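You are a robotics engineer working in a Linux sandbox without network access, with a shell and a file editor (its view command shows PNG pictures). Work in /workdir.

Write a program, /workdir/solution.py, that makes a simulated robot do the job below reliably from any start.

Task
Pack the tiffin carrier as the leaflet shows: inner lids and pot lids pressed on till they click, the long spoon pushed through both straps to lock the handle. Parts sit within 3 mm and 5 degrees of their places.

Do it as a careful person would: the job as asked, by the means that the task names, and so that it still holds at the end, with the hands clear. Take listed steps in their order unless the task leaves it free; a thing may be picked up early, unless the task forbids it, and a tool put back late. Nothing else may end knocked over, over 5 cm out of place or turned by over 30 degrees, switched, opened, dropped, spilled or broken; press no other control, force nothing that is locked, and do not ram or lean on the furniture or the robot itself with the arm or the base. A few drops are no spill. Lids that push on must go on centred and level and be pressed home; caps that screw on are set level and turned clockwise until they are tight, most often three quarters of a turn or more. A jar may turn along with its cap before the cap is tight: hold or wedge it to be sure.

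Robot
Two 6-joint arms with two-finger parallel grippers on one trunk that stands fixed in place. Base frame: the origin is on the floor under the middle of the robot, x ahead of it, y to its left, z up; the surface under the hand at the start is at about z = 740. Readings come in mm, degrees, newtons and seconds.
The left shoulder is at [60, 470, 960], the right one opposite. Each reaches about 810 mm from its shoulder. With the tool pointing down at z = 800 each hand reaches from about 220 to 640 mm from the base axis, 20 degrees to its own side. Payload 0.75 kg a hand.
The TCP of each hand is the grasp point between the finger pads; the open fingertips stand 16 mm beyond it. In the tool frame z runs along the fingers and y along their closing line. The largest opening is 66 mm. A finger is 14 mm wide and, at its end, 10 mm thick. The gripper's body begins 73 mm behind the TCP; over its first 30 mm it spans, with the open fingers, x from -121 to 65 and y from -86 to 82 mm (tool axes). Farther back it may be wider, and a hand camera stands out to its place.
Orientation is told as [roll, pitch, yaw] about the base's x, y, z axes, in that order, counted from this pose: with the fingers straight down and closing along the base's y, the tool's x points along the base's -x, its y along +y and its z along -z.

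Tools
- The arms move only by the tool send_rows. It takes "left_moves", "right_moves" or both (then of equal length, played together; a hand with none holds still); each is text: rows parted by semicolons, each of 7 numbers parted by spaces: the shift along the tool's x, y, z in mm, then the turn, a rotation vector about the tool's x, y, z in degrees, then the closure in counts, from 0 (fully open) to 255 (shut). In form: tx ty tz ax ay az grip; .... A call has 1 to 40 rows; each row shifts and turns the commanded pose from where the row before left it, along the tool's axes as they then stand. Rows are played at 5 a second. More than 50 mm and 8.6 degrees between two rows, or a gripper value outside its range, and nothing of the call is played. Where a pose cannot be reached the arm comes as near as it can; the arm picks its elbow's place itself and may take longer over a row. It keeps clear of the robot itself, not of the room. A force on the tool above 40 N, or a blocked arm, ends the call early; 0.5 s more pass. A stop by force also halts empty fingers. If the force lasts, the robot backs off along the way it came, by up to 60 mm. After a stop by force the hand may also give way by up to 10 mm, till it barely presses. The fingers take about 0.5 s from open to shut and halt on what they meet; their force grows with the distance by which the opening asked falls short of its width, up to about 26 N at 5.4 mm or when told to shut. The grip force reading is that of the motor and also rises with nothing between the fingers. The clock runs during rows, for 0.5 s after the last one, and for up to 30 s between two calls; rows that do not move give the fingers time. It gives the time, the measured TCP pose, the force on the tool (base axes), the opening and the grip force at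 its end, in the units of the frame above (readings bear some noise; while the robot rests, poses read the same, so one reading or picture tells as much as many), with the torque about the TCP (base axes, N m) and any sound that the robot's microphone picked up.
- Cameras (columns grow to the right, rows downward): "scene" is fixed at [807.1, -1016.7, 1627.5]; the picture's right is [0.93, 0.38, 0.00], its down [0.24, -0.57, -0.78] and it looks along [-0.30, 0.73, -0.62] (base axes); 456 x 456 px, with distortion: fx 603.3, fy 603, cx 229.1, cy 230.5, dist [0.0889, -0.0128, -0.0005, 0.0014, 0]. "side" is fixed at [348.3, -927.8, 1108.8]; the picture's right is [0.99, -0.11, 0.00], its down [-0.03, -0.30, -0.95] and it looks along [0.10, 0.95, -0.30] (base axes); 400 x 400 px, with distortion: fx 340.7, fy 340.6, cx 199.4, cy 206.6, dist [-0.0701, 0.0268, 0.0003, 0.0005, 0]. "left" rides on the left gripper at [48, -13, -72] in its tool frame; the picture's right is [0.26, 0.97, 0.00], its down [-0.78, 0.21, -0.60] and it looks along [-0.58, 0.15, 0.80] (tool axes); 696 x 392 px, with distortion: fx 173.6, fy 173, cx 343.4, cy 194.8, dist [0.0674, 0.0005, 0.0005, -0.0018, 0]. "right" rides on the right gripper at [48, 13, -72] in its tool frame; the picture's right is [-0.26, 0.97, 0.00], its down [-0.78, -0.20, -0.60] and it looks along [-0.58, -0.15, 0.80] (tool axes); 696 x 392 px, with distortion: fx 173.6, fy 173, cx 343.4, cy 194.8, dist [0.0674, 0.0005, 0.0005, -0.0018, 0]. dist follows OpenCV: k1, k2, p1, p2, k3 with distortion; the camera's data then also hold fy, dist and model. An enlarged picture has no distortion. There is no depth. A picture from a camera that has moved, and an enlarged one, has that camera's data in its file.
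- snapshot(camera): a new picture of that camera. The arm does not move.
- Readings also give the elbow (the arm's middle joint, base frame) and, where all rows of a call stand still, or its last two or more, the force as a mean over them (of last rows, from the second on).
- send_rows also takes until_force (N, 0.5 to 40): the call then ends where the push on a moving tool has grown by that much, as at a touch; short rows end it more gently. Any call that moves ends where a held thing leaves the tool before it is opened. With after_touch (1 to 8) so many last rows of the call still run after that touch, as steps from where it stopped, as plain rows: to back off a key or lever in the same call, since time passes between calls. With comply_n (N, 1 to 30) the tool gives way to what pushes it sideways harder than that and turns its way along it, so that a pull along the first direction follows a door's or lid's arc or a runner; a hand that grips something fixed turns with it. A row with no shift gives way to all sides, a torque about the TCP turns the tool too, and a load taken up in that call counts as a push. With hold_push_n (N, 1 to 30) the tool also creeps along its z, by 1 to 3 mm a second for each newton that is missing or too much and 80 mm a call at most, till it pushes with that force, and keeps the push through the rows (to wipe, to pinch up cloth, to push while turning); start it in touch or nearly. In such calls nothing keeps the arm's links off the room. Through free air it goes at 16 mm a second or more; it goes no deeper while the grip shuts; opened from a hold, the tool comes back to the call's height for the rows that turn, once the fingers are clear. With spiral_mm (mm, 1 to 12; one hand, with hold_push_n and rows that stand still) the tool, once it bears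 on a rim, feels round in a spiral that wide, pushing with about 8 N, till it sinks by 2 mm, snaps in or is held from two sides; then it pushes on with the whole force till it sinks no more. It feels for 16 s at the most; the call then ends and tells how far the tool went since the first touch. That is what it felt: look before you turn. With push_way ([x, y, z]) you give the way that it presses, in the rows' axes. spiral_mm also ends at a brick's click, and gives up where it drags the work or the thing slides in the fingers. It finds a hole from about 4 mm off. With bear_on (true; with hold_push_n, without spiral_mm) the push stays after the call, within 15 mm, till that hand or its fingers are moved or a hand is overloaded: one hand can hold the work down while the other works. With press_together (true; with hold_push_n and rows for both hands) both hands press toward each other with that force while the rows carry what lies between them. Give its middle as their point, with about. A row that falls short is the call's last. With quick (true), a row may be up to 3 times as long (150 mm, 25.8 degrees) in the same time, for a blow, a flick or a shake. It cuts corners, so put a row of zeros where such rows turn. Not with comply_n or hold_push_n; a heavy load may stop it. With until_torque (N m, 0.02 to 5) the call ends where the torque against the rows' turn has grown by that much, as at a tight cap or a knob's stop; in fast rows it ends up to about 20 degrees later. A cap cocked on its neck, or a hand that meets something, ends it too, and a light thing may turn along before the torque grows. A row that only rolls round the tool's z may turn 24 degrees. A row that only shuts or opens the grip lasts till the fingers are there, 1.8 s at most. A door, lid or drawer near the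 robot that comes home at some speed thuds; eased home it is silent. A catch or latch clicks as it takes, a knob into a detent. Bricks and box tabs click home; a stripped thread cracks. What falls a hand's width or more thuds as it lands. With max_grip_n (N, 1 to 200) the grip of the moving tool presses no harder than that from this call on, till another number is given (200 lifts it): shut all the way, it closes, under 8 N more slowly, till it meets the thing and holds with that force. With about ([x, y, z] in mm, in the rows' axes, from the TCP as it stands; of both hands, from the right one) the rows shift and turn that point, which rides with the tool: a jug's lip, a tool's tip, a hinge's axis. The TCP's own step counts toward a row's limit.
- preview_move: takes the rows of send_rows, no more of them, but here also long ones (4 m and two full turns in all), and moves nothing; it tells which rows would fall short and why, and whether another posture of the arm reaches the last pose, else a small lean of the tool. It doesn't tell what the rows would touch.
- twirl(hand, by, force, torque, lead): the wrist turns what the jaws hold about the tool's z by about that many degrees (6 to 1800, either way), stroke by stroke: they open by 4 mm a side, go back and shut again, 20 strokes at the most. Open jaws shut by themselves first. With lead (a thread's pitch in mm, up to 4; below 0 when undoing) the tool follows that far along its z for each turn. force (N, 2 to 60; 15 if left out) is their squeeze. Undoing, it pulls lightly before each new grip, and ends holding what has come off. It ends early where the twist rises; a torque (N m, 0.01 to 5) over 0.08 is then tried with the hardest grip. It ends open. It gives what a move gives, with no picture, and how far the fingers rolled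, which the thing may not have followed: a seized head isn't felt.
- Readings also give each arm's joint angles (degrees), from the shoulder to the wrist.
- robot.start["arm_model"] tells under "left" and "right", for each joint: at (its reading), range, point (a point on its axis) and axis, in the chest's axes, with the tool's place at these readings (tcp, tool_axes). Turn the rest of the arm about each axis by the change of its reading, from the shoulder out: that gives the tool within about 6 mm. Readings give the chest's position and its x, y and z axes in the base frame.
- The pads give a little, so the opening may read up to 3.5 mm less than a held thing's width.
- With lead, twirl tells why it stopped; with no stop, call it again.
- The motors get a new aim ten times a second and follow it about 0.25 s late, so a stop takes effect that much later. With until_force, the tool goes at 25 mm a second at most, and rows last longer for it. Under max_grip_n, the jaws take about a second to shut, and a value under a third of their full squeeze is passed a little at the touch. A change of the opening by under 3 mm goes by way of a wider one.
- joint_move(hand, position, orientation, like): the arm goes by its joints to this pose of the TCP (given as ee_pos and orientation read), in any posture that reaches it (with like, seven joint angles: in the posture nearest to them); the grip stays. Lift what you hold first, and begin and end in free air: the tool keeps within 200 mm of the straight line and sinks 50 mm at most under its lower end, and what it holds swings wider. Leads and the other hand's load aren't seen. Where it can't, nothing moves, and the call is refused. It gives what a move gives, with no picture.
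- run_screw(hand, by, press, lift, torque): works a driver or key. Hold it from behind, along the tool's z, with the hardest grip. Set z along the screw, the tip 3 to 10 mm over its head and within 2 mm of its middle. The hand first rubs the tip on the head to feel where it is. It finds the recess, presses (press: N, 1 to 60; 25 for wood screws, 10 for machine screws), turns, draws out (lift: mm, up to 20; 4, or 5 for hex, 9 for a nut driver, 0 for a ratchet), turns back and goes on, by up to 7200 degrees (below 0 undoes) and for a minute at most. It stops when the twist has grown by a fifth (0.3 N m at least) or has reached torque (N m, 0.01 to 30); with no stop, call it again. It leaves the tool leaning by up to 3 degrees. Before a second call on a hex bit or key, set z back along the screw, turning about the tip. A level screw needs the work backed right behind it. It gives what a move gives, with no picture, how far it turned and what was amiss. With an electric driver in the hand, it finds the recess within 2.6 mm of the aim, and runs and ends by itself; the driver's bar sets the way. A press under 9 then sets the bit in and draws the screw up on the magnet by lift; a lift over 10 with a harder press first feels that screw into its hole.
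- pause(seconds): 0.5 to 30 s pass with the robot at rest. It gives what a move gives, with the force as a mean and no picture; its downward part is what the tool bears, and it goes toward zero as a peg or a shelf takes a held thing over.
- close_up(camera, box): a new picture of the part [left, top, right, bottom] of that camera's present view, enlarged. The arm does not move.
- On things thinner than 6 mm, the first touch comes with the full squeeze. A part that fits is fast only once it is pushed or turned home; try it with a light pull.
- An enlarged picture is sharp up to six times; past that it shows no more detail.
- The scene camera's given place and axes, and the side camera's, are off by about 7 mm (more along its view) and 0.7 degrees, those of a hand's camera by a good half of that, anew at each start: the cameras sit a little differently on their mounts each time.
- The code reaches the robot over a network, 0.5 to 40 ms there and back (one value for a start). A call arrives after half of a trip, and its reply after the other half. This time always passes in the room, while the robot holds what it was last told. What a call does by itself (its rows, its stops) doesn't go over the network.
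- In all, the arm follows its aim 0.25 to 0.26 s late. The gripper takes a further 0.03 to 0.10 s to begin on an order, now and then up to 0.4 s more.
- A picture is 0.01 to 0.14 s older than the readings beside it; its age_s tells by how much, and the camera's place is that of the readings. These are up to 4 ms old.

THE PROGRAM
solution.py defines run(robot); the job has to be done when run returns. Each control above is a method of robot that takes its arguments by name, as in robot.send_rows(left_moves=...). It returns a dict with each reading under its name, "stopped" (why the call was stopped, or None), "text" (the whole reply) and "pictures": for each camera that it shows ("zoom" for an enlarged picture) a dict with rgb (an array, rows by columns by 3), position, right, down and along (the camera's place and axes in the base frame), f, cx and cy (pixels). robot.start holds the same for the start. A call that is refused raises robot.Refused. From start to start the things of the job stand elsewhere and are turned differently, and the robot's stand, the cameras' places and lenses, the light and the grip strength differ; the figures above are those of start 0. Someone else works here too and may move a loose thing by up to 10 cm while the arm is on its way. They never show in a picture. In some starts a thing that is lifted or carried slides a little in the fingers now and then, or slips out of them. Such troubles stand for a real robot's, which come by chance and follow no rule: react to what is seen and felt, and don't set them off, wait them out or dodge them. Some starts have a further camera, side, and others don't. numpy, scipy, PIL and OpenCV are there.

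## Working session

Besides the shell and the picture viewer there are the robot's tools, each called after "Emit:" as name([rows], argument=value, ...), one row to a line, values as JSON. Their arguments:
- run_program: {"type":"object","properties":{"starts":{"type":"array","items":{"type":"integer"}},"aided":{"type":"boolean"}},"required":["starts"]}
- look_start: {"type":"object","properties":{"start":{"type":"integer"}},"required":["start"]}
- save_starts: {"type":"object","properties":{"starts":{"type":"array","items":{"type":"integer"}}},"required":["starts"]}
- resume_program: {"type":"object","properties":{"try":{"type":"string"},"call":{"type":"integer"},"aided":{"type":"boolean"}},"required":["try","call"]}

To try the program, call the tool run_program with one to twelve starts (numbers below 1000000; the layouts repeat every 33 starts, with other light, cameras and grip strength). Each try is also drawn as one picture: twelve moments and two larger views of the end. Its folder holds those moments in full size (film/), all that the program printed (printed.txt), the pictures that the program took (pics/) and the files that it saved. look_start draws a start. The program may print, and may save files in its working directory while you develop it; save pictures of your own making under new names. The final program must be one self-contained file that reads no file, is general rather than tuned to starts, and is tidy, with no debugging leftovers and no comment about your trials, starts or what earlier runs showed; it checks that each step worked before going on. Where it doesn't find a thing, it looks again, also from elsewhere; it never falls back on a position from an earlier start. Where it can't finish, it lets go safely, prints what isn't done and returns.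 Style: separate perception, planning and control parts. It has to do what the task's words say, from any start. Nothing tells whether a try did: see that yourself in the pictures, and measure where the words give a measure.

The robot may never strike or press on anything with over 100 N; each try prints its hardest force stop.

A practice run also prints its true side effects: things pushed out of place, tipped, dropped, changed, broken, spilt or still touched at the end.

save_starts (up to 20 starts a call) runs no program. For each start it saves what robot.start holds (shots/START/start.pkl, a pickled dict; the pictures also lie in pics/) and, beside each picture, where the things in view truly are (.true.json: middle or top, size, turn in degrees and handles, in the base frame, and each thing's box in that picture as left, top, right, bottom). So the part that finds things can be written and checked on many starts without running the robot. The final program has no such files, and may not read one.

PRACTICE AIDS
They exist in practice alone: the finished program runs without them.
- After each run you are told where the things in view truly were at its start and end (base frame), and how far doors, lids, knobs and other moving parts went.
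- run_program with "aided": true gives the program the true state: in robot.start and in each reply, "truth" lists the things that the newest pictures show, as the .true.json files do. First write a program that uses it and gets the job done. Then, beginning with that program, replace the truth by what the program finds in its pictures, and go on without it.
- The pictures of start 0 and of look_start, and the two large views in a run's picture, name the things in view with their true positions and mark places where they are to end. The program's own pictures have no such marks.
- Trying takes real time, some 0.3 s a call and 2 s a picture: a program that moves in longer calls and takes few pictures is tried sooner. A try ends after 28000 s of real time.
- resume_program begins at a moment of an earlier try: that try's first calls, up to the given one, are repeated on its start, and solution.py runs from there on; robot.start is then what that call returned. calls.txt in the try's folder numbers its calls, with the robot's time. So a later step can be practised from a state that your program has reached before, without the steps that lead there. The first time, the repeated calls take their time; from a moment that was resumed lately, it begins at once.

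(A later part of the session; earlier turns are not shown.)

Emit:
resume_program(try="028_start1", call=49, aided=true)

```text
start 1: the program ran to its end; ended at 143 s after 17 calls; force stops 0; side effects: tiffin rice is still touched; picture: runs/029_start1/film.png
truly, at the start (base frame, mm): carrier frame middle [465.0, 120.0, 875.0], turned -90.0 degrees; rice tier middle [600.0, -40.0, 777.0], turned -90.0 degrees; dal tier middle [707.0, 269.0, 774.0], turned 146.0 degrees; rasam tier middle [616.0, 428.0, 777.0], turned 4.0 degrees; empty tier middle [450.0, -40.0, 777.0], turned -90.0 degrees; spice powder pot middle [660.0, -156.0, 762.0], turned -57.0 degrees; cashew pot middle [580.0, -249.0, 762.0], turned -155.0 degrees; carrier lid middle [598.0, 110.0, 764.0], turned -91.0 degrees; carrier handle middle [385.0, -180.0, 777.0], turned -90.0 degrees; long spoon middle [362.0, 128.0, 768.0], turned -90.0 degrees; inner lid middle [450.0, 280.0, 758.0], turned -90.0 degrees; inner lid middle [384.0, 482.0, 758.0], turned 104.0 degrees; pot lid middle [496.0, -295.0, 760.0], turned -144.0 degrees; pot lid middle [475.0, -155.0, 760.0], turned -90.0 degrees; spoon rest middle [362.0, 145.0, 760.0], turned -90.0 degrees; blue board middle [510.0, 120.0, 745.0], turned -90.0 degrees
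truly, at the end (base frame, mm): carrier frame middle [465.0, 120.0, 875.0], turned -90.0 degrees; rice tier middle [577.0, -96.0, 862.0], turned -85.0 degrees; dal tier middle [707.0, 269.0, 774.0], turned 146.0 degrees; rasam tier middle [616.0, 428.0, 777.0], turned 4.0 degrees; empty tier middle [450.0, -40.0, 777.0], turned -90.0 degrees; spice powder pot middle [660.0, -156.0, 762.0], turned -57.0 degrees; cashew pot middle [580.0, -249.0, 762.0], turned -155.0 degrees; carrier lid middle [598.0, 110.0, 764.0], turned -91.0 degrees; carrier handle middle [385.0, -180.0, 777.0], turned -90.0 degrees; long spoon middle [362.0, 128.0, 768.0], turned -90.0 degrees; inner lid middle [450.0, 280.0, 758.0], turned -90.0 degrees; inner lid middle [384.0, 482.0, 758.0], turned 104.0 degrees; pot lid middle [496.0, -295.0, 760.0], turned -144.0 degrees; pot lid middle [475.0, -155.0, 760.0], turned -90.0 degrees; blue board middle [510.0, 120.0, 745.0], turned -90.0 degrees; tiffin carrier leaflet middle [837.0, -46.0, 873.0], turned -95.0 degrees
(0, 0, 0) [563.8   4.5 803.3] F [-3.1 -4.2  2.1] q [44.6 58.7 51.9 31.4] w 2.7 None
(0, 0, 12) [563.1   3.4 803.3] F [ 1.1  1.4 -1. ] q [44.5 58.7 51.7 32. ] w 2.7 None
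(0, 0, 12) [561.    1.5 804.2] F [ 3.4  2.3 -4.1] q [44.5 58.4 51.6 33.5] w 2.7 None
(0, 0, 12) [559.3   0.  809.3] F [ 5.6  5.1 -6. ] q [44.5 57.7 51.7 34.9] w 2.7 None
(0, 0, 12) [558.4  -0.7 819.3] F [ 2.8  4.2 -6.1] q [44.5 56.7 51.6 36.2] w 2.7 None
(0, 0, 12) [557.9  -1.3 829.7] F [ 2.8  2.5 -6.6] q [44.5 55.6 51.6 37.5] w 2.7 None
(0, 0, 12) [557.4  -1.7 841.9] F [ 1.7  2.2 -5.9] q [44.6 54.5 51.4 38.8] w 2.7 None
(0, 0, 12) [556.9  -1.9 852.3] F [ 0.8  0.8 -6.1] q [44.6 53.7 50.8 40.4] w 2.7 None
(-3, -9, 0) [555.2  -7.8 857.7] F [ 7.8  6.9 -5.3] q [44.3 51.4 54.3 38.5] w 2.7 None
(-3, -9, 0) [552.7 -16.7 858.1] F [ 5.4  5.5 -5.8] q [43.8 49.3 58.4 36.5] w 2.7 None
(-3, -9, 0) [549.5 -25.8 859.3] F [ 7.5  6.4 -5.8] q [43.3 47.2 62.3 34.6] w 2.7 None
(-3, -9, 0) [547.2 -35.6 859.5] F [ 5.6  5.7 -4.5] q [42.7 45.3 65.9 32.8] w 2.7 None
(-3, -9, 0) [543.7 -44.1 860.6] F [ 6.7  6.5 -5.4] q [42.3 43.4 69.2 31.3] w 2.7 None
(-3, -9, 0) [541.3 -53.1 860.7] F [ 6.9  5.4 -5.1] q [41.7 41.8 72.2 29.8] w 2.7 None
(0, 0, 12) [540.1 -54.  871.1] F [ 1.9  2.4 -5.5] q [41.7 40.7 72.2 30.9] w 2.7 None
(0, 0, 12) [538.6 -55.6 878.7] F [ 0.8  1.  -6. ] q [41.7 39.8 72.1 32.4] w 2.7 None
(0, 0, 12) [538.6 -55.5 890.4] F [ 0.   0.5 -6.4] q [41.7 39.  71.2 34.2] w 2.7 None
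```

```bash
cd /workdir; for f in runs/02[368]_start*/log.txt; do grep -B3 -E "MISHAP.*(not in the fingers|left the tool|where it was|has been moved)" $f | grep -E "MISHAP|grasp:|lifted|align|route" | awk -v f=${f:5:11} '{print f, $0}' | sed -e 's/; the commanded.*//' -e 's/tool err.*//' | cut -c1-125; done | grep -v "stopped in row 1 " | grep -B1 MISHAP | grep -v "^--" | tail -64
```

```text
023_start0/ [620 863]    grasp: seen-survey (-2.1 1.4 -1.4) 
023_start0/ [620 863]    MISHAP the spoon is not in the fingers 
023_start10 [172 258]    lifted hand(1.5 -1.9 -1.3)(-1.0 0.2 0.7) lean 1.1/1 w 4.1 91/95
023_start10 [173 261]    MISHAP stopped in row 10 (left hand): the held thing left the tool
023_start10 [222 359]    grasp: seen-survey (-0.5 0.2 0.7) 
023_start10 [224 362]    MISHAP stopped in row 8 (left hand): the held thing left the tool
023_start10 [556 820]    lifted hand(-0.5 1.1 0.2)(0.0 -0.0 1.1) lean 0.5/0 w 26.5 109/88
023_start10 [557 828]    MISHAP stopped in row 33 (right hand): the held thing left the tool
023_start16 [272 400]    lifted hand(5.0 -4.2 -1.6)(-2.4 -5.5 4.1) lean 20.1/22 w 3.2 48/95
023_start16 [273 404]    MISHAP stopped in row 16 (right hand): the held thing left the tool
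026_start11 [750 1075]    MISHAP the carrier is not where it was WFAIL11 WFAIL6 FAIL575/19
026_start11 [960 1386]    grasp: seen-survey (2.3 1.5 -2.2) 
026_start11 [960 1386]    MISHAP the spoon is not in the fingers 
026_start19 [167 260]    MISHAP something has been moved 
026_start28 [250 364]    grasp: seen-survey (0.6 0.9 4.0) 
026_start28 [252 367]    MISHAP the empty tier is not in the fingers 
026_start28 [680 1065]    MISHAP the pot lid is not where it was 31/100 66/100 FAIL129/51
026_start28 [892 1382]      route 43 high 21
026_start28 [893 1387]    MISHAP stopped in row 16 (right hand): the held thing left the tool
026_start7/ [455 836]    grasp: seen-survey (-2.5 0.5 1.4) 
026_start7/ [457 839]    MISHAP the spice pot is not in the fingers 
028_start1/ [199 364]    align (-36.5 0.7 14.6) ERR(-1.6 0.0 1.6) hand(2.7 9.9 -14.3)(10.0 0.5 1.9) lean 9.9/10 fr (473.5 133
028_start1/ [200 368]    MISHAP stopped in row 5 (left hand): the held thing left the tool
028_start11 [187 282]    grasp: seen-survey (-0.3 0.3 1.7) 
028_start11 [189 285]    MISHAP the rasam tier is not in the fingers 
028_start11 [388 588]    MISHAP something has been moved 57/85
028_start21 [177 269]    grasp: seen-survey (-0.8 0.4 1.7) 
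028_start21 [179 272]    MISHAP the rasam tier is not in the fingers 
028_start30 [473 638]    align (0.6 -1.0 1.2) ERR(0.3 -1.0 1.2) hand(0.0 0.0 0.0)(-0.0 -0.0 -0.0) lean 1.1/0 fr (474.9 -24.9 
028_start30 [489 661]    MISHAP the pot lid is not where it was 54/100 FAIL120/45
028_start5/ [85 163]    MISHAP the dal tier is not where it was 143/87 FAIL255/53
028_start8/ [49 116]    grasp: seen-survey (-1.0 -0.3 -0.3) 
028_start8/ [51 119]    MISHAP the rice tier is not in the fingers 
028_start8/ [94 215]    MISHAP the rice tier is not where it was 1534/82 147/95 FAIL282/58
028_start8/ [193 385]    grasp: seen-survey (0.1 1.5 0.7) 
028_start8/ [195 388]    MISHAP the dal tier is not in the fingers 
```

```bash
cd /workdir; grep -hE "align|lifted" runs/02[68]_start*/log.txt | grep -E "FAIL[0-9]+/[0-9]+$|=FAIL" | sed -e 's/hand.*lean/lean/' -e 's/fr (.*) //' | cut -c1-130 | head -30; echo; awk '/== pick pot lid|== pick .*pot.s lid/{p=1} /== pick carrier lid/{p=0} p' runs/028_start17/log.txt | grep -vE "route|grasp:|lifted" | sed -e 's/hand.*lean/lean/' -e 's/stack.*|//' -e 's/ tilt [0-9]* frame.*//' -e 's/fr (.*//' | cut -c1-110 | head -60
```

```text
[464 747]    align (0.8 0.6 0.6) ERR(0.6 0.5 0.6) lean 0.4/1 0.2 -89.2 149/85 FAIL14/100
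[514 842]    align (-116.8 -2.7 49.4) ERR(1.2 -0.7 0.4) lean 0.2/0 0.3 -90.3 249/90 76/100 FAIL2/0
[639 1014]    lifted lean 12.0/14 w 28.3 FAIL88/46
[644 1020]    align* (-5.2 -172.1 8.6) ERR(-2.4 0.9 16.6) lean 1.2/9 0.6 -90.4 W3 W6 501/68 FAIL464/45 =FAIL464/45
[650 1025]    align* (-2.0 -155.6 -0.1) ERR(-2.2 1.4 16.9) lean 0.6/10 0.6 -90.5 W1 W4 FAIL480/59 FAIL445/48 =FAIL445/48
[675 1036]    align* (-2.0 -155.2 1.3) ERR(0.3 1.8 17.3) lean 0.7/10 0.6 -89.1 W3 W6 FAIL532/55 FAIL404/33 =FAIL404/33
[700 1048]    align* (-2.3 -155.0 3.5) ERR(1.6 3.0 18.5) lean 0.6/11 0.7 -87.9 W5 W7 FAIL567/52 FAIL390/38 =FAIL390/38
[725 1061]    align* (-1.9 -154.3 3.0) ERR(2.2 2.8 19.0) lean 0.7/11 0.8 -87.2 W6 W7 FAIL637/57 FAIL429/32 =FAIL429/32
[846 1217]    align* (1.5 -33.9 -1.3) ERR(-0.4 -1.9 1.7) lean 1.1/0 0.5 -89.5 W1 W4 487/60 FAIL319/45 =FAIL319/45
[156 246]    align (-126.3 3.3 40.0) ERR(-0.3 0.3 0.5) lean 0.6/1 0.0 -91.1 29/93 77/100 FAIL11/100
[159 248]    align (-37.9 1.0 38.2) ERR(-1.9 -1.0 2.7) lean 0.1/0 0.0 -91.0 30/86 78/100 FAIL0/0
[235 346]    align (-129.7 6.9 31.8) ERR(0.3 0.9 1.3) lean 1.0/1 0.2 -91.4 FAIL10/30 74/100 FAIL10/10
[238 349]    align (-33.8 2.2 40.7) ERR(0.2 0.2 3.2) lean 0.1/0 0.1 -90.4 53/90 74/100 FAIL0/0
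[403 598]    align (-115.3 1.1 42.9) ERR(2.7 -1.9 0.9) lean 0.8/1 0.5 -90.5 275/75 70/100 FAIL0/0
[420 618]    align (-0.7 -1.0 0.8) ERR(-0.2 -0.0 0.8) lean 0.9/1 0.5 -90.5 275/92 FAIL14/100
[755 1079]    align* (0.0 -34.1 0.2) ERR(-1.3 -1.1 2.2) lean 0.2/1 0.1 -90.9 W4 W6 424/69 FAIL289/45 =FAIL289/45
[612 958]    align (-0.7 -1.2 0.3) ERR(1.0 0.0 0.3) lean 0.6/1 0.1 -89.3 156/94 FAIL18/100
[793 1189]    align* (0.3 -0.7 14.4) ERR(1.3 -1.7 1.4) lean 1.3/2 0.3 -90.0 W5 W2 123/92 127/70 =126/71 FAIL0/0
[919 1338]    align* (1.3 -1.0 31.7) ERR(0.3 -1.0 -0.3) lean 0.7/0 0.2 -89.9 W2 W6 96/91 FAIL702/57 =FAIL702/57
[1089 1590]    align* (1.3 -34.2 -0.2) ERR(0.8 -2.2 2.8) lean 0.8/1 0.5 -88.6 W2 W2 419/82 FAIL296/50 =FAIL296/50
[151 235]    align (-128.5 1.5 39.1) ERR(-0.5 2.5 1.6) lean 0.6/1 0.3 -90.4 FAIL7/71 78/100 FAIL8/25
[154 238]    align (-33.8 0.3 36.4) ERR(0.2 1.3 2.9) lean 0.3/1 0.1 -90.3 73/82 78/96 FAIL0/0
[235 332]    align (-128.0 2.9 40.4) ERR(-0.0 0.9 3.9) lean 1.0/1 0.0 -90.2 47/74 82/97 FAIL2/50
[238 335]    align (-34.3 0.3 37.7) ERR(0.7 1.3 4.2) lean 0.6/0 0.1 -90.5 73/75 82/98 FAIL0/0
[403 557]    align (-118.8 -6.6 43.4) ERR(0.2 -0.6 2.4) lean 2.3/3 0.2 -88.4 193/75 68/100 FAIL0/0
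[420 576]    align (0.8 2.2 0.9) ERR(-0.6 1.6 0.9) lean 0.8/1 0.3 -91.8 181/95 FAIL16/100
[597 808]    align* (-2.0 0.6 33.1) ERR(-3.0 -1.4 1.1) lean 0.1/1 0.0 -90.2 W3 W2 72/86 FAIL677/46 =FAIL677/46
[611 822]    align* (0.2 -1.0 33.5) ERR(-1.8 -1.0 0.5) lean 0.1/1 0.0 -90.4 W3 W2 71/87 FAIL673/44 =FAIL673/44
[623 834]    align* (-0.1 -0.8 33.0) ERR(-2.1 -0.8 1.0) lean 0.1/2 0.0 -90.4 W3 W2 72/86 FAIL662/50 =FAIL662/50
[689 904]    align* (0.3 -33.9 1.1) ERR(-0.8 1.1 1.1) lean 0.4/1 0.2 -90.3 W4 W8 482/70 FAIL306/46 =FAIL306/46

[473 678] == pick pot lid right rating 25 tilt 30 heading 90>120 
[487 705]      glide (0.6 1.7 0.7)
[491 708]    put down at (367.9 -37.7 750.0)
[496 717]      glide (-0.2 0.3 -0.6)
[497 719]      bear 4 (0.2 0.8 1.9) F (-1.1 -0.1 11.2)
[500 722] == pick pot lid left rating 25 tilt 30 heading 10>-70 
[513 748]      glide (0.5 1.7 -1.3)
[520 758]    align (-116.2 1.1 48.3) ERR(0.8 -0.9 0.3) lean 0.9/1 
[523 761]    align (-36.0 0.5 43.3) ERR(1.0 -0.5 1.3) lean 0.5/0 
[530 766]    align* (2.3 -0.2 17.4) ERR(1.3 -1.2 1.4) lean 1.7/1 
[533 770]      glide (-0.2 -1.6 -1.0)
[534 772]    !! None snap
[534 772]      bear 5 (0.0 -1.3 0.9) F (2.4 -1.7 13.1)
[537 773]    align (-0.3 0.4 1.4) ERR(0.9 0.8 1.4) lean 0.3/0 
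[544 777]    inspect True  (-1.8 -0.1 0.5) 0.1 TRUE(-1.7 -0.7 0.0)
[544 777] == pick pot lid right rating 25 tilt 0 heading 0>20 
[558 808]      glide (-1.4 -0.4 -1.3)
[562 811]    put down at (348.6 -67.4 750.0)
[567 818]      glide (-0.9 -0.2 -0.7)
[568 820]      bear 4 (-0.4 0.0 1.1) F (1.2 1.8 13.8)
[571 823] == pick pot lid left rating 25 tilt 22 heading -30>39 
[584 846]      glide (0.2 -0.3 -0.1)
[591 856]    align (-118.8 0.5 47.9) ERR(1.2 -0.5 -0.1) lean 0.2/0 
[594 858]    align (-35.7 1.7 42.4) ERR(0.3 0.7 0.4) lean 1.0/1 
[601 863]    align* (0.9 1.1 12.7) ERR(0.9 1.1 0.7) lean 1.2/1 
[604 868]      glide (0.4 0.1 1.4)
[605 869]    !! None snap
[605 869]      bear 5 (-0.3 1.3 -0.1) F (1.5 -1.6 12.7)
[608 870]    align (-0.6 2.4 0.3) ERR(0.7 1.1 0.3) lean 0.2/1 
[611 872]    align (-0.8 3.4 12.6) ERR(1.3 1.1 0.6) lean 0.6/1 
[614 875]      glide (-0.3 -0.6 0.4)
[615 876]      bear 2 (-0.3 -1.2 0.3) F (0.8 -2.9 11.3)
[619 879]      glide (0.4 1.0 -0.1)
[620 881]      bear 2 (-0.7 1.5 0.3) F (0.8 -2.6 8.9)
[624 884]      glide (0.1 -0.4 0.5)
[625 886]      bear 2 (-0.8 -0.8 0.3) F (1.0 -3.1 10.9)
[629 889]      glide (1.2 -2.6 2.6)
[630 891]      bear 2 (0.2 -2.7 0.5) F (1.3 -1.6 7.4)
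[637 894]    inspect False  (2.0 1.5 0.3) 0.3 TRUE(3.7 0.8 0.0)
[637 894] == pick spice pot's lid left rating 22 tilt 30 heading 29>29 again
[646 908]    inspect False  (2.6 0.7 0.5) 0.3 TRUE(3.7 1.0 0.0)
[651 914]      glide (0.0 -0.2 -1.6)
[658 917]    align* (0.1 0.7 17.4) ERR(1.0 1.4 1.4) lean 0.3/0 
[661 921]      glide (0.6 -0.4 0.2)
[662 922]      bear 2 (-0.1 -0.3 0.9) F (0.5 -0.5 8.6)
[669 926]    inspect True  (-0.6 0.7 0.5) 0.2 TRUE(-0.3 0.0 0.0)
[669 926] == pick cashew pot's lid left rating 28 tilt 22 heading -59>-60 again
[678 941]    inspect True  (-1.3 0.0 0.7) 0.4 TRUE(-1.7 -0.8 0.0)
```

```bash
cd /workdir; wc -l src/*; cat dev/build.sh; cat src/a_geometry.py src/b_things.py
```

```text
   213 src/a_geometry.py
   313 src/b_things.py
   326 src/c_perception.py
   418 src/d_finding.py
   451 src/e_planning.py
   155 src/f_control.py
   528 src/g_job.py
  2404 total
#!/bin/bash
cd /workdir; cat src/[a-g]_*.py > solution.py
if [ "$1" = dev ]; then head -2 dev/truthworld.py >> solution.py; cat dev/logger.py $2 >> solution.py; fi
python3 -c "exec(open('solution.py').read())"
"""Pack the tiffin carrier in the order that its leaflet shows.

The file has five parts: geometry, the models of the things, perception (poses from the hand
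cameras), planning (grasps and clear paths), and control (the arms and the job itself).
Lengths are in mm and angles in radians unless a name says degrees; poses are 4 x 4 matrices.
"""
import itertools
from contextlib import suppress
from dataclasses import dataclass, field, replace
from functools import lru_cache

import cv2
import numpy as np
from numpy import degrees as deg, radians as rad
from numpy.linalg import inv, norm
from scipy import fft
from scipy.spatial import ConvexHull, cKDTree
from scipy.spatial.transform import Rotation


# ======================================================================================
# Geometry and arm kinematics
# ======================================================================================

def pose(rotation=np.eye(3), place=(0, 0, 0)):
    T = np.eye(4)
    T[:3, :3], T[:3, 3] = rotation, place
    return T


def shift(x=0.0, y=0.0, z=0.0):
    return pose(place=(x, y, z))


def turn(axis, angle):
    """Turn(s) about the axis 'x', 'y' or 'z'; the angle may be an array."""
    i, j = {"x": (1, 2), "y": (2, 0), "z": (0, 1)}[axis]
    T = np.tile(np.eye(4), np.shape(angle) + (1, 1))
    T[..., i, i] = T[..., j, j] = np.cos(angle)
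    T[..., j, i] = np.sin(angle)
    T[..., i, j] = -np.sin(angle)
    return T


def twist(step):
    """The pose of a shift step[:3] with a rotation vector step[3:]."""
    return pose(cv2.Rodrigues(np.array(step[3:], float))[0], step[:3])


def untwist(T):
    return np.r_[T[:3, 3], Rotation.from_matrix(T[:3, :3]).as_rotvec()]


def apply(T, points):
    return np.asarray(points) @ T[:3, :3].T + T[:3, 3]


def unit(v):
    return v / (norm(v, axis=-1, keepdims=True) + 1e-12)


def wrap(angle):
    return (angle + np.pi) % (2 * np.pi) - np.pi


def yaw_of(T):
    return np.arctan2(T[1, 0], T[0, 0])


def lean_of(T):
    """The angle between a pose's z and the vertical."""
    return np.arccos(np.clip(T[2, 2], -1, 1))


def upright(T):
    return shift(*T[:3, 3]) @ turn("z", yaw_of(T))


def at(T, place):
    """The pose T with its origin put at another place."""
    return pose(T[:3, :3], place)


def levelled(T, like):
    """The pose T turned the shortest way till its z runs along that of another pose."""
    axis = np.cross(T[:3, 2], like[:3, 2])
    return at(twist(np.r_[0, 0, 0, unit(axis) * np.arctan2(norm(axis), T[:3, 2] @ like[:3, 2])]) @ T, T[:3, 3])


def settled(T, seat):
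    """The pose T come to rest in a seat's plane."""
    return at(levelled(T, seat), apply(seat, apply(inv(seat), T[:3, 3]) * [1, 1, 0]))


UP = np.array([0.0, 0.0, 1.0])
DOWN = np.diag([-1.0, 1.0, -1.0, 1.0])
SHOULDER = {"left": np.array([60.0, 470.0, 960.0]), "right": np.array([60.0, -470.0, 960.0])}
UPPER_ARM, UPPER_ARM_BEND, FOREARM, HAND = np.hypot(300, 60), np.arctan2(60, 300), 300.0, 200.0
FINGERTIP = 16.0


def tool(heading, tilt, lean=0.0):
    """A tool pointing down, tilted ahead about its closing line and leaned sideways."""
    return turn("z", heading) @ turn("x", lean) @ turn("y", -tilt) @ DOWN


def elbow_of(side, q):
    q = np.asarray(q)
    upper = turn("z", q[..., 0]) @ turn("y", q[..., 1] + UPPER_ARM_BEND)
    return SHOULDER[side] + UPPER_ARM * upper[..., :3, 2]


def forward(side, q):
    """Tool pose(s) of joint angles."""
    q = np.asarray(q)
    forearm = turn("z", q[..., 0]) @ turn("y", q[..., 1] + q[..., 2])
    T = forearm @ turn("z", q[..., 3]) @ turn("y", q[..., 4]) @ turn("z", q[..., 5])
    T[..., :3, 3] = elbow_of(side, q) + FOREARM * forearm[..., :3, 2] + HAND * T[..., :3, 2]
    return T


def wrist_of(T):
    return T[..., :3, 3] - HAND * T[..., :3, 2]


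def inverse(side, T):
    """Joint angles (elbow up) of tool pose(s); the arm stretches towards what is too far."""
    w = wrist_of(T) - SHOULDER[side]
    d = norm(w, axis=-1)
    raised = np.arccos(np.clip((UPPER_ARM**2 + d**2 - FOREARM**2) / (2 * UPPER_ARM * d), -1, 1))
    bent = np.arccos(np.clip((d**2 - UPPER_ARM**2 - FOREARM**2) / (2 * UPPER_ARM * FOREARM), -1, 1))
    q0 = np.arctan2(w[..., 1], w[..., 0])
    q1 = np.arctan2(np.hypot(w[..., 0], w[..., 1]), w[..., 2]) - raised - UPPER_ARM_BEND
    q2 = bent + UPPER_ARM_BEND
    M = np.swapaxes(turn("z", q0) @ turn("y", q1 + q2), -1, -2) @ T
    return np.stack([q0, q1, q2, np.arctan2(M[..., 1, 2], M[..., 0, 2]),
                     np.arccos(np.clip(M[..., 2, 2], -1, 1)),
                     np.arctan2(M[..., 2, 1], -M[..., 2, 0])], -1)


def within_reach(side, T):
    """Tool pose(s), drawn towards the shoulder where the elbow would come near to straight."""
    w = wrist_of(T) - SHOULDER[side]
    drawn = np.array(T)
    drawn[..., :3, 3] -= unit(w) * np.maximum(norm(w, axis=-1, keepdims=True) - (UPPER_ARM + FOREARM - 6), 0)
    return drawn


def jacobian(side, q, point):
    """How a point that rides with the tool moves with each joint."""
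    local = inv(forward(side, q)) @ np.r_[point, 1]
    return ((forward(side, q + 1e-5 * np.eye(6)) @ local)[:, :3] - point).T / 1e-5


def blend(A, B, fractions):
    """Poses on the straight way from A to B."""
    f = np.asarray(fractions, float)[:, None]
    w = Rotation.from_matrix(B[:3, :3] @ A[:3, :3].T).as_rotvec()
    T = np.tile(np.eye(4), (len(f), 1, 1))
    T[:, :3, :3] = Rotation.from_rotvec(f * w).as_matrix() @ A[:3, :3]
    T[:, :3, 3] = A[:3, 3] + f * (B[:3, 3] - A[:3, 3])
    return T


def separation(A, B):
    """Distance and angle between two poses."""
    cosine = (np.trace(A[:3, :3].T @ B[:3, :3]) - 1) / 2
    return norm(A[:3, 3] - B[:3, 3]), np.arccos(np.clip(cosine, -1, 1))


def densify(poses, step, angle):
    """The poses with others between them, no more than step and angle apart."""
    out = [poses[0][None]]
    for A, B in zip(poses[:-1], poses[1:]):
        d, a = separation(A, B)
        n = int(max(1, np.ceil(d / step), np.ceil(a / angle)))
        out.append(blend(A, B, np.arange(1, n + 1) / n))
    return np.concatenate(out)


def ring(radius, z, count):
    a = (np.arange(count) + 0.5) * 2 * np.pi / count
    return np.stack([radius * np.cos(a), radius * np.sin(a), np.full(count, float(z))], 1)


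def box(xs, ys, zs):
    return np.array(list(itertools.product(xs, ys, zs)), float)


class Hull:
    """A convex body; a hollow one can be looked into from above."""

    def __init__(self, corners, hollow=False):
        hull = ConvexHull(np.asarray(corners, float))
        self.corners = hull.points[hull.vertices]
        self.planes = np.unique(hull.equations.round(4), axis=0).astype(np.float32)
        self.hollow = hollow

    def distance(self, points):
        """A lower bound of the points' distances; below zero inside."""
        return (points @ self.planes[:, :3].T + self.planes[:, 3]).max(-1)

    def hides(self, eye, points, swell=0.0, short=0.0):
        """Which points have the body, swollen by so many mm, between the eye and a place `short` of them."""
        rays = points - eye
        at_eye = self.planes[:, :3] @ eye + self.planes[:, 3] - swell
        rate = (rays - short * unit(rays)) @ self.planes[:, :3].T + 1e-9
        entries = np.where(rate < 0, -at_eye / rate, 0)
        leave = np.where(rate > 0, -at_eye / rate, 1).min(1)
        crossed = np.maximum(entries.max(1), 0) < np.minimum(leave, 1)
        if self.hollow:
            crossed &= (self.planes[entries.argmax(1), 2] < 0.99) | (self.distance(points) > -2.2)
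        return crossed


# ======================================================================================
# The things: sizes, bodies and grasps
# ======================================================================================
# A round thing has its origin under its middle. The frame's, the handle's and the spoon's x
# runs along the line through the two straps, towards the spoon's bowl.

BOARD_TOP, TABLE_TOP = 750.0, 740.0
BOARD_HALF = np.array([430.0, 175.0])
STRAP_AT, STRAP_HALF, STRAP_TOP, STRAP_HOLE = 61.5, 9.0, 250.0, 236.0
FRAME_FLOOR, TIER_PITCH, TIER_HEIGHT, TIER_FLOOR, TIER_LEDGE = 4.0, 49.0, 54.0, 4.0, 31.0
POT_AT, POT_HEIGHT, POT_PLUG = 26.7, 25.0, 3.0
LID_HEIGHT = 28.0
HANDLE_GRIP = 46.5
SPOON_TIP, SPOON_BOWL, SPOON_DEPTH, SPOON_HOME = -100.0, 78.0, 6.0, 22.0
SPOON_ON_REST = shift(17, 0, 19)


def lathe(profile, spacing=7.0):
    """Points on the surface that a profile of (radius, z) sweeps about z."""
    points = []
    for a, b in zip(np.array(profile[:-1], float), np.array(profile[1:], float)):
        for f in np.linspace(0, 1, int(norm(b - a) / (1.6 * spacing)) + 2):
            r, z = a + f * (b - a)
            points.append(ring(r, z, int(2 * np.pi * r / spacing) + 4))
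    return np.unique(np.concatenate(points).round(2), axis=0)


def span(a, b, spacing=6.0):
    return np.linspace(a, b, int(abs(b - a) / spacing) + 2)


def rings(*levels, count=20):
    """Points on circles of (radius, z)."""
    return np.concatenate([ring(r, z, count) for r, z in levels])


def rod(*levels):
    """Points on circles of (radius, x) about the x axis."""
    return rings(*levels, count=16)[:, [2, 0, 1]]


# An edge is a row of 10: a point, the normals of the two faces that meet there, and how it looks
# (a bead is a rolled rim, which shows as a bright line).
ANY, BEAD, DARK, GREEN, BLUE = range(5)


def outline(corners, look=ANY, spacing=3.5):
    """The edges of a convex body; those that make its silhouette are chosen when it is seen."""
    hull, rows = ConvexHull(corners), []
    normals = hull.equations[:, :3]
    for face, k in itertools.product(range(len(normals)), range(3)):
        other = hull.neighbors[face, k]
        if other > face and normals[face] @ normals[other] < 0.9999:
            a, b = hull.points[np.delete(hull.simplices[face], k)]
            count = max(1, round(norm(b - a) / spacing))
            rows += [np.r_[a + (i + 0.5) / count * (b - a), normals[face], normals[other], look] for i in range(count)]
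    return np.array(rows)


def wire(a, b, radius):
    """The edges along a round wire between two points."""
    way = unit(np.subtract(b, a))
    circle = ring(radius, 0, 12) @ np.linalg.svd(way[None])[2][[1, 2, 0]]
    edges = outline(np.r_[a + circle, b + circle], spacing=4)
    return edges[np.abs(edges[:, 3:9].reshape(-1, 2, 3) @ way).max(1) < 0.1]


def crease(points, outwards, look=ANY):
    """A level edge that shows from every side, given its points and the way across it at each."""
    return np.c_[points, 0.01 * unit(outwards) + UP, 0.01 * unit(outwards) - UP, np.full(len(points), look)]


def rim(radius, z, count, look=ANY):
    return crease(ring(radius, z, count), ring(1, 0, count), look)


@dataclass(eq=False)
class Grasp:
    """The tool's pose in the thing's axes, and the openings before, in and after the hold."""
    pose: np.ndarray
    open_to: float
    width: float
    free_at: float
    cost: float = 0.0


def fingertips_at(place, tilt, heading=0.0, lean=0.0):
    """The tool pose whose fingertips' lowest corner is level with the place."""
    return shift(*place) @ shift(z=6 * abs(np.sin(tilt))) @ tool(heading, tilt, lean) @ shift(z=-FINGERTIP)


TILTS = rad([-30, -15, 0, 8, 15, 22, 30, 40, 50, 58])


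def tilt_cost(tilt):
    """Far tilted, the hand's camera sees a round thing edge on."""
    return 2.5 * tilt**2 - 3.0 * min(tilt, 0) + 60 * max(tilt - rad(32), 0)**2


def rim_grasps(radius, top, depth, open_to, free_at):
    """Pinches of a wall, reaching so deep below its top."""
    return [Grasp(fingertips_at((radius, way * 0.4 * depth * np.tan(tilt), top - depth), tilt, way * np.pi / 2),
                  open_to, 3.0, free_at, 2 * tilt_cost(tilt)) for tilt in TILTS[:-2] for way in (1, -1)]


def middle_grasps(z, width, open_to, free_at, reach=5.0):
    """Grasps across a round thing's axis, which crosses the pads `reach` behind their tips."""
    return [Grasp(shift(x=reach * np.sin(tilt)) @ fingertips_at((0, 0, z), tilt), open_to, width, free_at,
                  tilt_cost(tilt)) for tilt in TILTS]


def bar_grasps(place, width, open_to, free_at, leans):
    """Grasps across a part that runs along x."""
    return [Grasp(shift(*place) @ tool(np.pi, tilt, lean) @ shift(z=-6), open_to, width, free_at,
                  tilt_cost(tilt) + 6 * lean**2)
            for tilt in TILTS[2:-1] for lean in rad(leans)]


@dataclass(eq=False)
class Shape:
    """`turns` is the number of turns about z under which it looks the same; if all (0), so many `samples` are tried."""
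    cloud: np.ndarray
    hulls: list
    edges: np.ndarray
    height: float
    radius: float
    grasps: list = field(default_factory=list)
    turns: int = 0
    samples: int = 36

    def symmetries(self):
        count = self.turns or self.samples
        return turn("z", np.arange(count) * 2 * np.pi / count)

    def leeway(self, sideways, height, lean, yaw):
        """How far off its pose may be, in mm and degrees; what lies on its round shaft may roll."""
        return np.array([sideways, sideways, height, max(lean, 8 * (self.turns == 1)), lean, yaw * (self.turns > 0)])


def tier_shape():
    edges = np.r_[rim(57.3, 53, 96, BEAD), outline(rings((54, 0), (58, 5), (58.4, 53), (57.6, 54.1), count=72), spacing=5)]
    return Shape(lathe([(54, 0), (58, 5), (58, 54)]), [Hull(rings((54, 0), (58.5, 5), (58.5, 54)), hollow=True)],
                 edges, TIER_HEIGHT, 58.5, rim_grasps(57.0, TIER_HEIGHT, 14, 22, 14))


def pot_shape():
    edges = np.r_[rim(23.35, 24.1, 64, BEAD), outline(rings((21.7, 2), (24.3, 24), (23.6, 25.1), count=48))]
    return Shape(lathe([(22.2, 0), (24.5, 25)], 5), [Hull(rings((22.2, 0), (24.5, 25)), hollow=True)],
                 edges, POT_HEIGHT, 24.5, rim_grasps(23.0, POT_HEIGHT, 11, 16, 9), samples=72)


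def lid_shape(radius, low, high, dome_top, knob, top, look):
    """A lid whose rim spans the heights from low to high, with a knob on its dome."""
    cloud = lathe([(radius, 0), (radius, high), (knob, dome_top), (knob, top), (0, top)])
    hulls = [Hull(rings((radius, low), (radius, high), (knob, dome_top))), Hull(rings((knob, dome_top), (knob, top)))]
    edges = outline(rings((radius, low), (radius, high), count=64), look, 6)
    return Shape(cloud, hulls, edges, top, radius, middle_grasps(dome_top + 2.5, 2 * knob, 2 * knob + 20, 2 * knob + 10))


def carrier_lid_shape():
    lid = lid_shape(58, 4, 7, 13.5, 14, LID_HEIGHT, ANY)
    knob = outline(rings((14, 13.5), (14, 26), (12.4, 27.6), count=32), DARK, 2.5)
    return replace(lid, edges=np.r_[lid.edges, rim(58, 7, 64), knob[knob[:, 2] > 14]], samples=90)


def frame_shape():
    sides = [x + np.array([-1.5, 1.5]) for x in (-STRAP_AT, STRAP_AT)]
    straps = [np.r_[box(xs, [-9, 9], [0, STRAP_TOP - 5.5]), box(xs, [-5, 5], [STRAP_TOP])] for xs in sides]
    cloud = np.concatenate([box(xs, [-9, 0, 9], span(7, STRAP_TOP)) for xs in sides] + [lathe([(61, 3), (58, 7)])])
    bore = rod((4.65, 0))
    holes = [np.c_[bore + [x, 0, STRAP_HOLE], np.tile([face, 0, 0], (len(bore), 1)), -unit(bore), np.full(len(bore), ANY)]
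             for xs in sides for x, face in zip(xs, (-1, 1))]
    foot = outline(rings((60.4, 1.8), (60.6, 4), count=64), spacing=6)
    edges = np.concatenate([outline(strap, spacing=6) for strap in straps] + holes + [foot])
    return Shape(cloud, [Hull(strap) for strap in straps], edges, STRAP_TOP, 63, turns=2)


def handle_shape():
    plate = box([-71, 71], [-16, 16], [0, 3])
    grip = rod((6.4, -31), (7.9, -29.5), (7.9, 29.5), (6.4, 31)) + [0, 0, HANDLE_GRIP]
    cloud = np.concatenate([box(span(-71, 71), [-16, 0, 16], [3]), box([-46, 46], [-13, 13], span(3, 36)),
                            box(span(-38, 38), [-7, 7], [40, 53])])
    slots = [crease(box([x + side * 2.7], span(-9, 9, 2), [3]), np.array([[side, 0, 0]] * 11))
             for x in (-STRAP_AT, STRAP_AT) for side in (-1, 1)]
    bends = box([-1, 1], [-1, 1], [1])[:, None] * [(45.5, 11.8, 7), (44, 10.2, 34.2), (31, 3.5, 44.2)]
    legs = [wire(a, b, 1.9) for leg in bends for a, b in zip(leg[:-1], leg[1:])]
    edges = np.concatenate([outline(plate), outline(grip, DARK, 2.5), *slots, *legs])
    return Shape(cloud, [Hull(plate), Hull(grip)], edges, 54, 73,
                 bar_grasps((12, 0, HANDLE_GRIP), 16, 40, 28, [-30, -15, 0, 15, 30]), turns=2)


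def spoon_shape():
    shaft = rod((1, SPOON_TIP), (3, SPOON_TIP + 7), (3, 56))
    bowl = np.r_[ring(1, 0, 32) * [22, 15, 0] + [SPOON_BOWL, 0, 0], [[SPOON_BOWL, 0, -SPOON_DEPTH]]]
    cloud = np.concatenate([box(span(SPOON_TIP, 56), [-3, 3], [3]), bowl])
    return Shape(cloud, [Hull(shaft), Hull(bowl)], np.r_[outline(shaft), outline(bowl)], 0, 100,
                 bar_grasps((SPOON_BOWL, 0, 0), 30, 50, 42, [0]), turns=1)


def rest_shape():
    base = box([-66, 66], [-17, 17], [0, 4])
    cloud = np.concatenate([box(span(-66, 66), [-17, 0, 17], [4]), box([-64, -56, 56, 64], span(-15, 15), [20])])
    return Shape(cloud, [Hull(base)], outline(base), 20, 68, turns=2)


def board_shape():
    slab = box(*(np.outer(BOARD_HALF, [-1, 1])), [TABLE_TOP - BOARD_TOP, 0])
    return Shape(slab, [], outline(slab, BLUE, 12), 0, 0, turns=2)


SHAPES = {
    "frame": frame_shape(), "tier": tier_shape(), "pot": pot_shape(), "handle": handle_shape(),
    "inner lid": lid_shape(53.5, 0, 2, 2, 8, 17, ANY), "pot lid": lid_shape(24.5, POT_PLUG, 6, 6, 7, 20, GREEN),
    "carrier lid": carrier_lid_shape(), "spoon": spoon_shape(), "rest": rest_shape(), "board": board_shape(),
}


@dataclass(eq=False)
class Thing:
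    name: str
    kind: str
    pose: np.ndarray
    packed: bool = False
    closed: bool = False

    @property
    def shape(self):
        return SHAPES[self.kind]

    @property
    def place(self):
        return self.pose[:3, 3]

    def cloud(self):
        return apply(self.pose, self.shape.cloud)


def called(things, name):
    return next((thing for thing in things if thing.name == name), None)


@dataclass
class Step:
    """One step of the leaflet: a thing, its seat in the frame's axes, and the tier or frame that it goes `into`.

    A lid that clicks names the thing that it `closes`.
    """
    name: str
    kind: str
    seat: np.ndarray
    into: str
    closes: str = None


def leaflet():
    """The steps in their order. The first pot's lid comes twice: it is checked again after the work beside it."""
    rice, dal, rasam, empty, lid = FRAME_FLOOR + TIER_PITCH * np.arange(5)
    pots = empty + TIER_FLOOR
    pot_lids = pots + POT_HEIGHT - POT_PLUG
    cashew_lid = Step("cashew pot's lid", "pot lid", shift(POT_AT, 0, pot_lids), "empty tier", "cashew pot")
    return [
        Step("rice tier", "tier", shift(z=rice), "frame"),
        Step("dal tier", "tier", shift(z=dal), "rice tier"),
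        Step("dal tier's inner lid", "inner lid", shift(z=dal + TIER_LEDGE), "dal tier", "dal tier"),
        Step("rasam tier", "tier", shift(z=rasam), "dal tier"),
        Step("rasam tier's inner lid", "inner lid", shift(z=rasam + TIER_LEDGE), "rasam tier", "rasam tier"),
        Step("empty tier", "tier", shift(z=empty), "rasam tier"),
        Step("cashew pot", "pot", shift(POT_AT, 0, pots), "empty tier"),
        Step("spice pot", "pot", shift(-POT_AT, 0, pots), "empty tier"),
        cashew_lid,
        Step("spice pot's lid", "pot lid", shift(-POT_AT, 0, pot_lids), "empty tier", "spice pot"),
        cashew_lid,
        Step("carrier lid", "carrier lid", shift(z=lid), "empty tier"),
        Step("handle", "handle", shift(z=lid + LID_HEIGHT), "frame"),
        Step("spoon", "spoon", shift(SPOON_HOME, 0, STRAP_HOLE), "frame"),
    ]


@lru_cache(maxsize=None)
def finger_hulls(opening):
    """The two fingers, in the tool's axes."""
    levels = [(FINGERTIP, 6, 0, 3), (0, 11, 0, 10), (-30, 22, 3, 21), (-50, 30, 5, 27), (-73, 26, 5, 28)]
    corners = np.concatenate([box([-w, w], [opening / 2 + a, opening / 2 + b], [z]) for z, w, a, b in levels])
    return [Hull(corners), Hull(corners * [1, -1, 1])]


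@lru_cache(maxsize=None)
def jaws_hull(opening):
    """The two fingers with the gap between them."""
    return Hull(np.concatenate([finger.corners for finger in finger_hulls(opening)]))


def finger_edges(opening):
    """The two straight edges of each fingertip that stand against the background in the hand's camera."""
    back, rows = span(2, 18, 2), []
    for x, y, dx, dy, out in ((5.05, 0.5, 0.157, 0.595, (1, 0.3, 0)), (-5.0, -0.2, -0.46, 0.138, (0, -1, 0))):
        across = unit(np.cross([dx, dy, -1], out))
        outward = unit(np.cross(across, [dx, dy, -1]))
        points = np.c_[x + dx * back, opening / 2 + y + dy * back, FINGERTIP - back]
        rows.append(np.c_[points, np.tile(np.r_[0.01 * outward + across, 0.01 * outward - across, DARK], (len(back), 1))])
    one = np.concatenate(rows)
    return np.r_[one, one * [1, -1, 1, 1, -1, 1, 1, -1, 1, 1]]


@lru_cache(maxsize=None)
def body_hulls(side):
    """The gripper's rail, motor and two cameras, in the tool's axes."""
    camera_y = 13 if side == "right" else -13
    return [Hull(box([-36, 30], [-79, 79], [-100, -73])), Hull(box([-40, 24], [-30, 30], [-200, -100])),
            Hull(box([-120, -38], [-27, 27], [-146, -97])),
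            Hull(box([20, 66], [camera_y - 15, camera_y + 15], [-98, -70]))]
```

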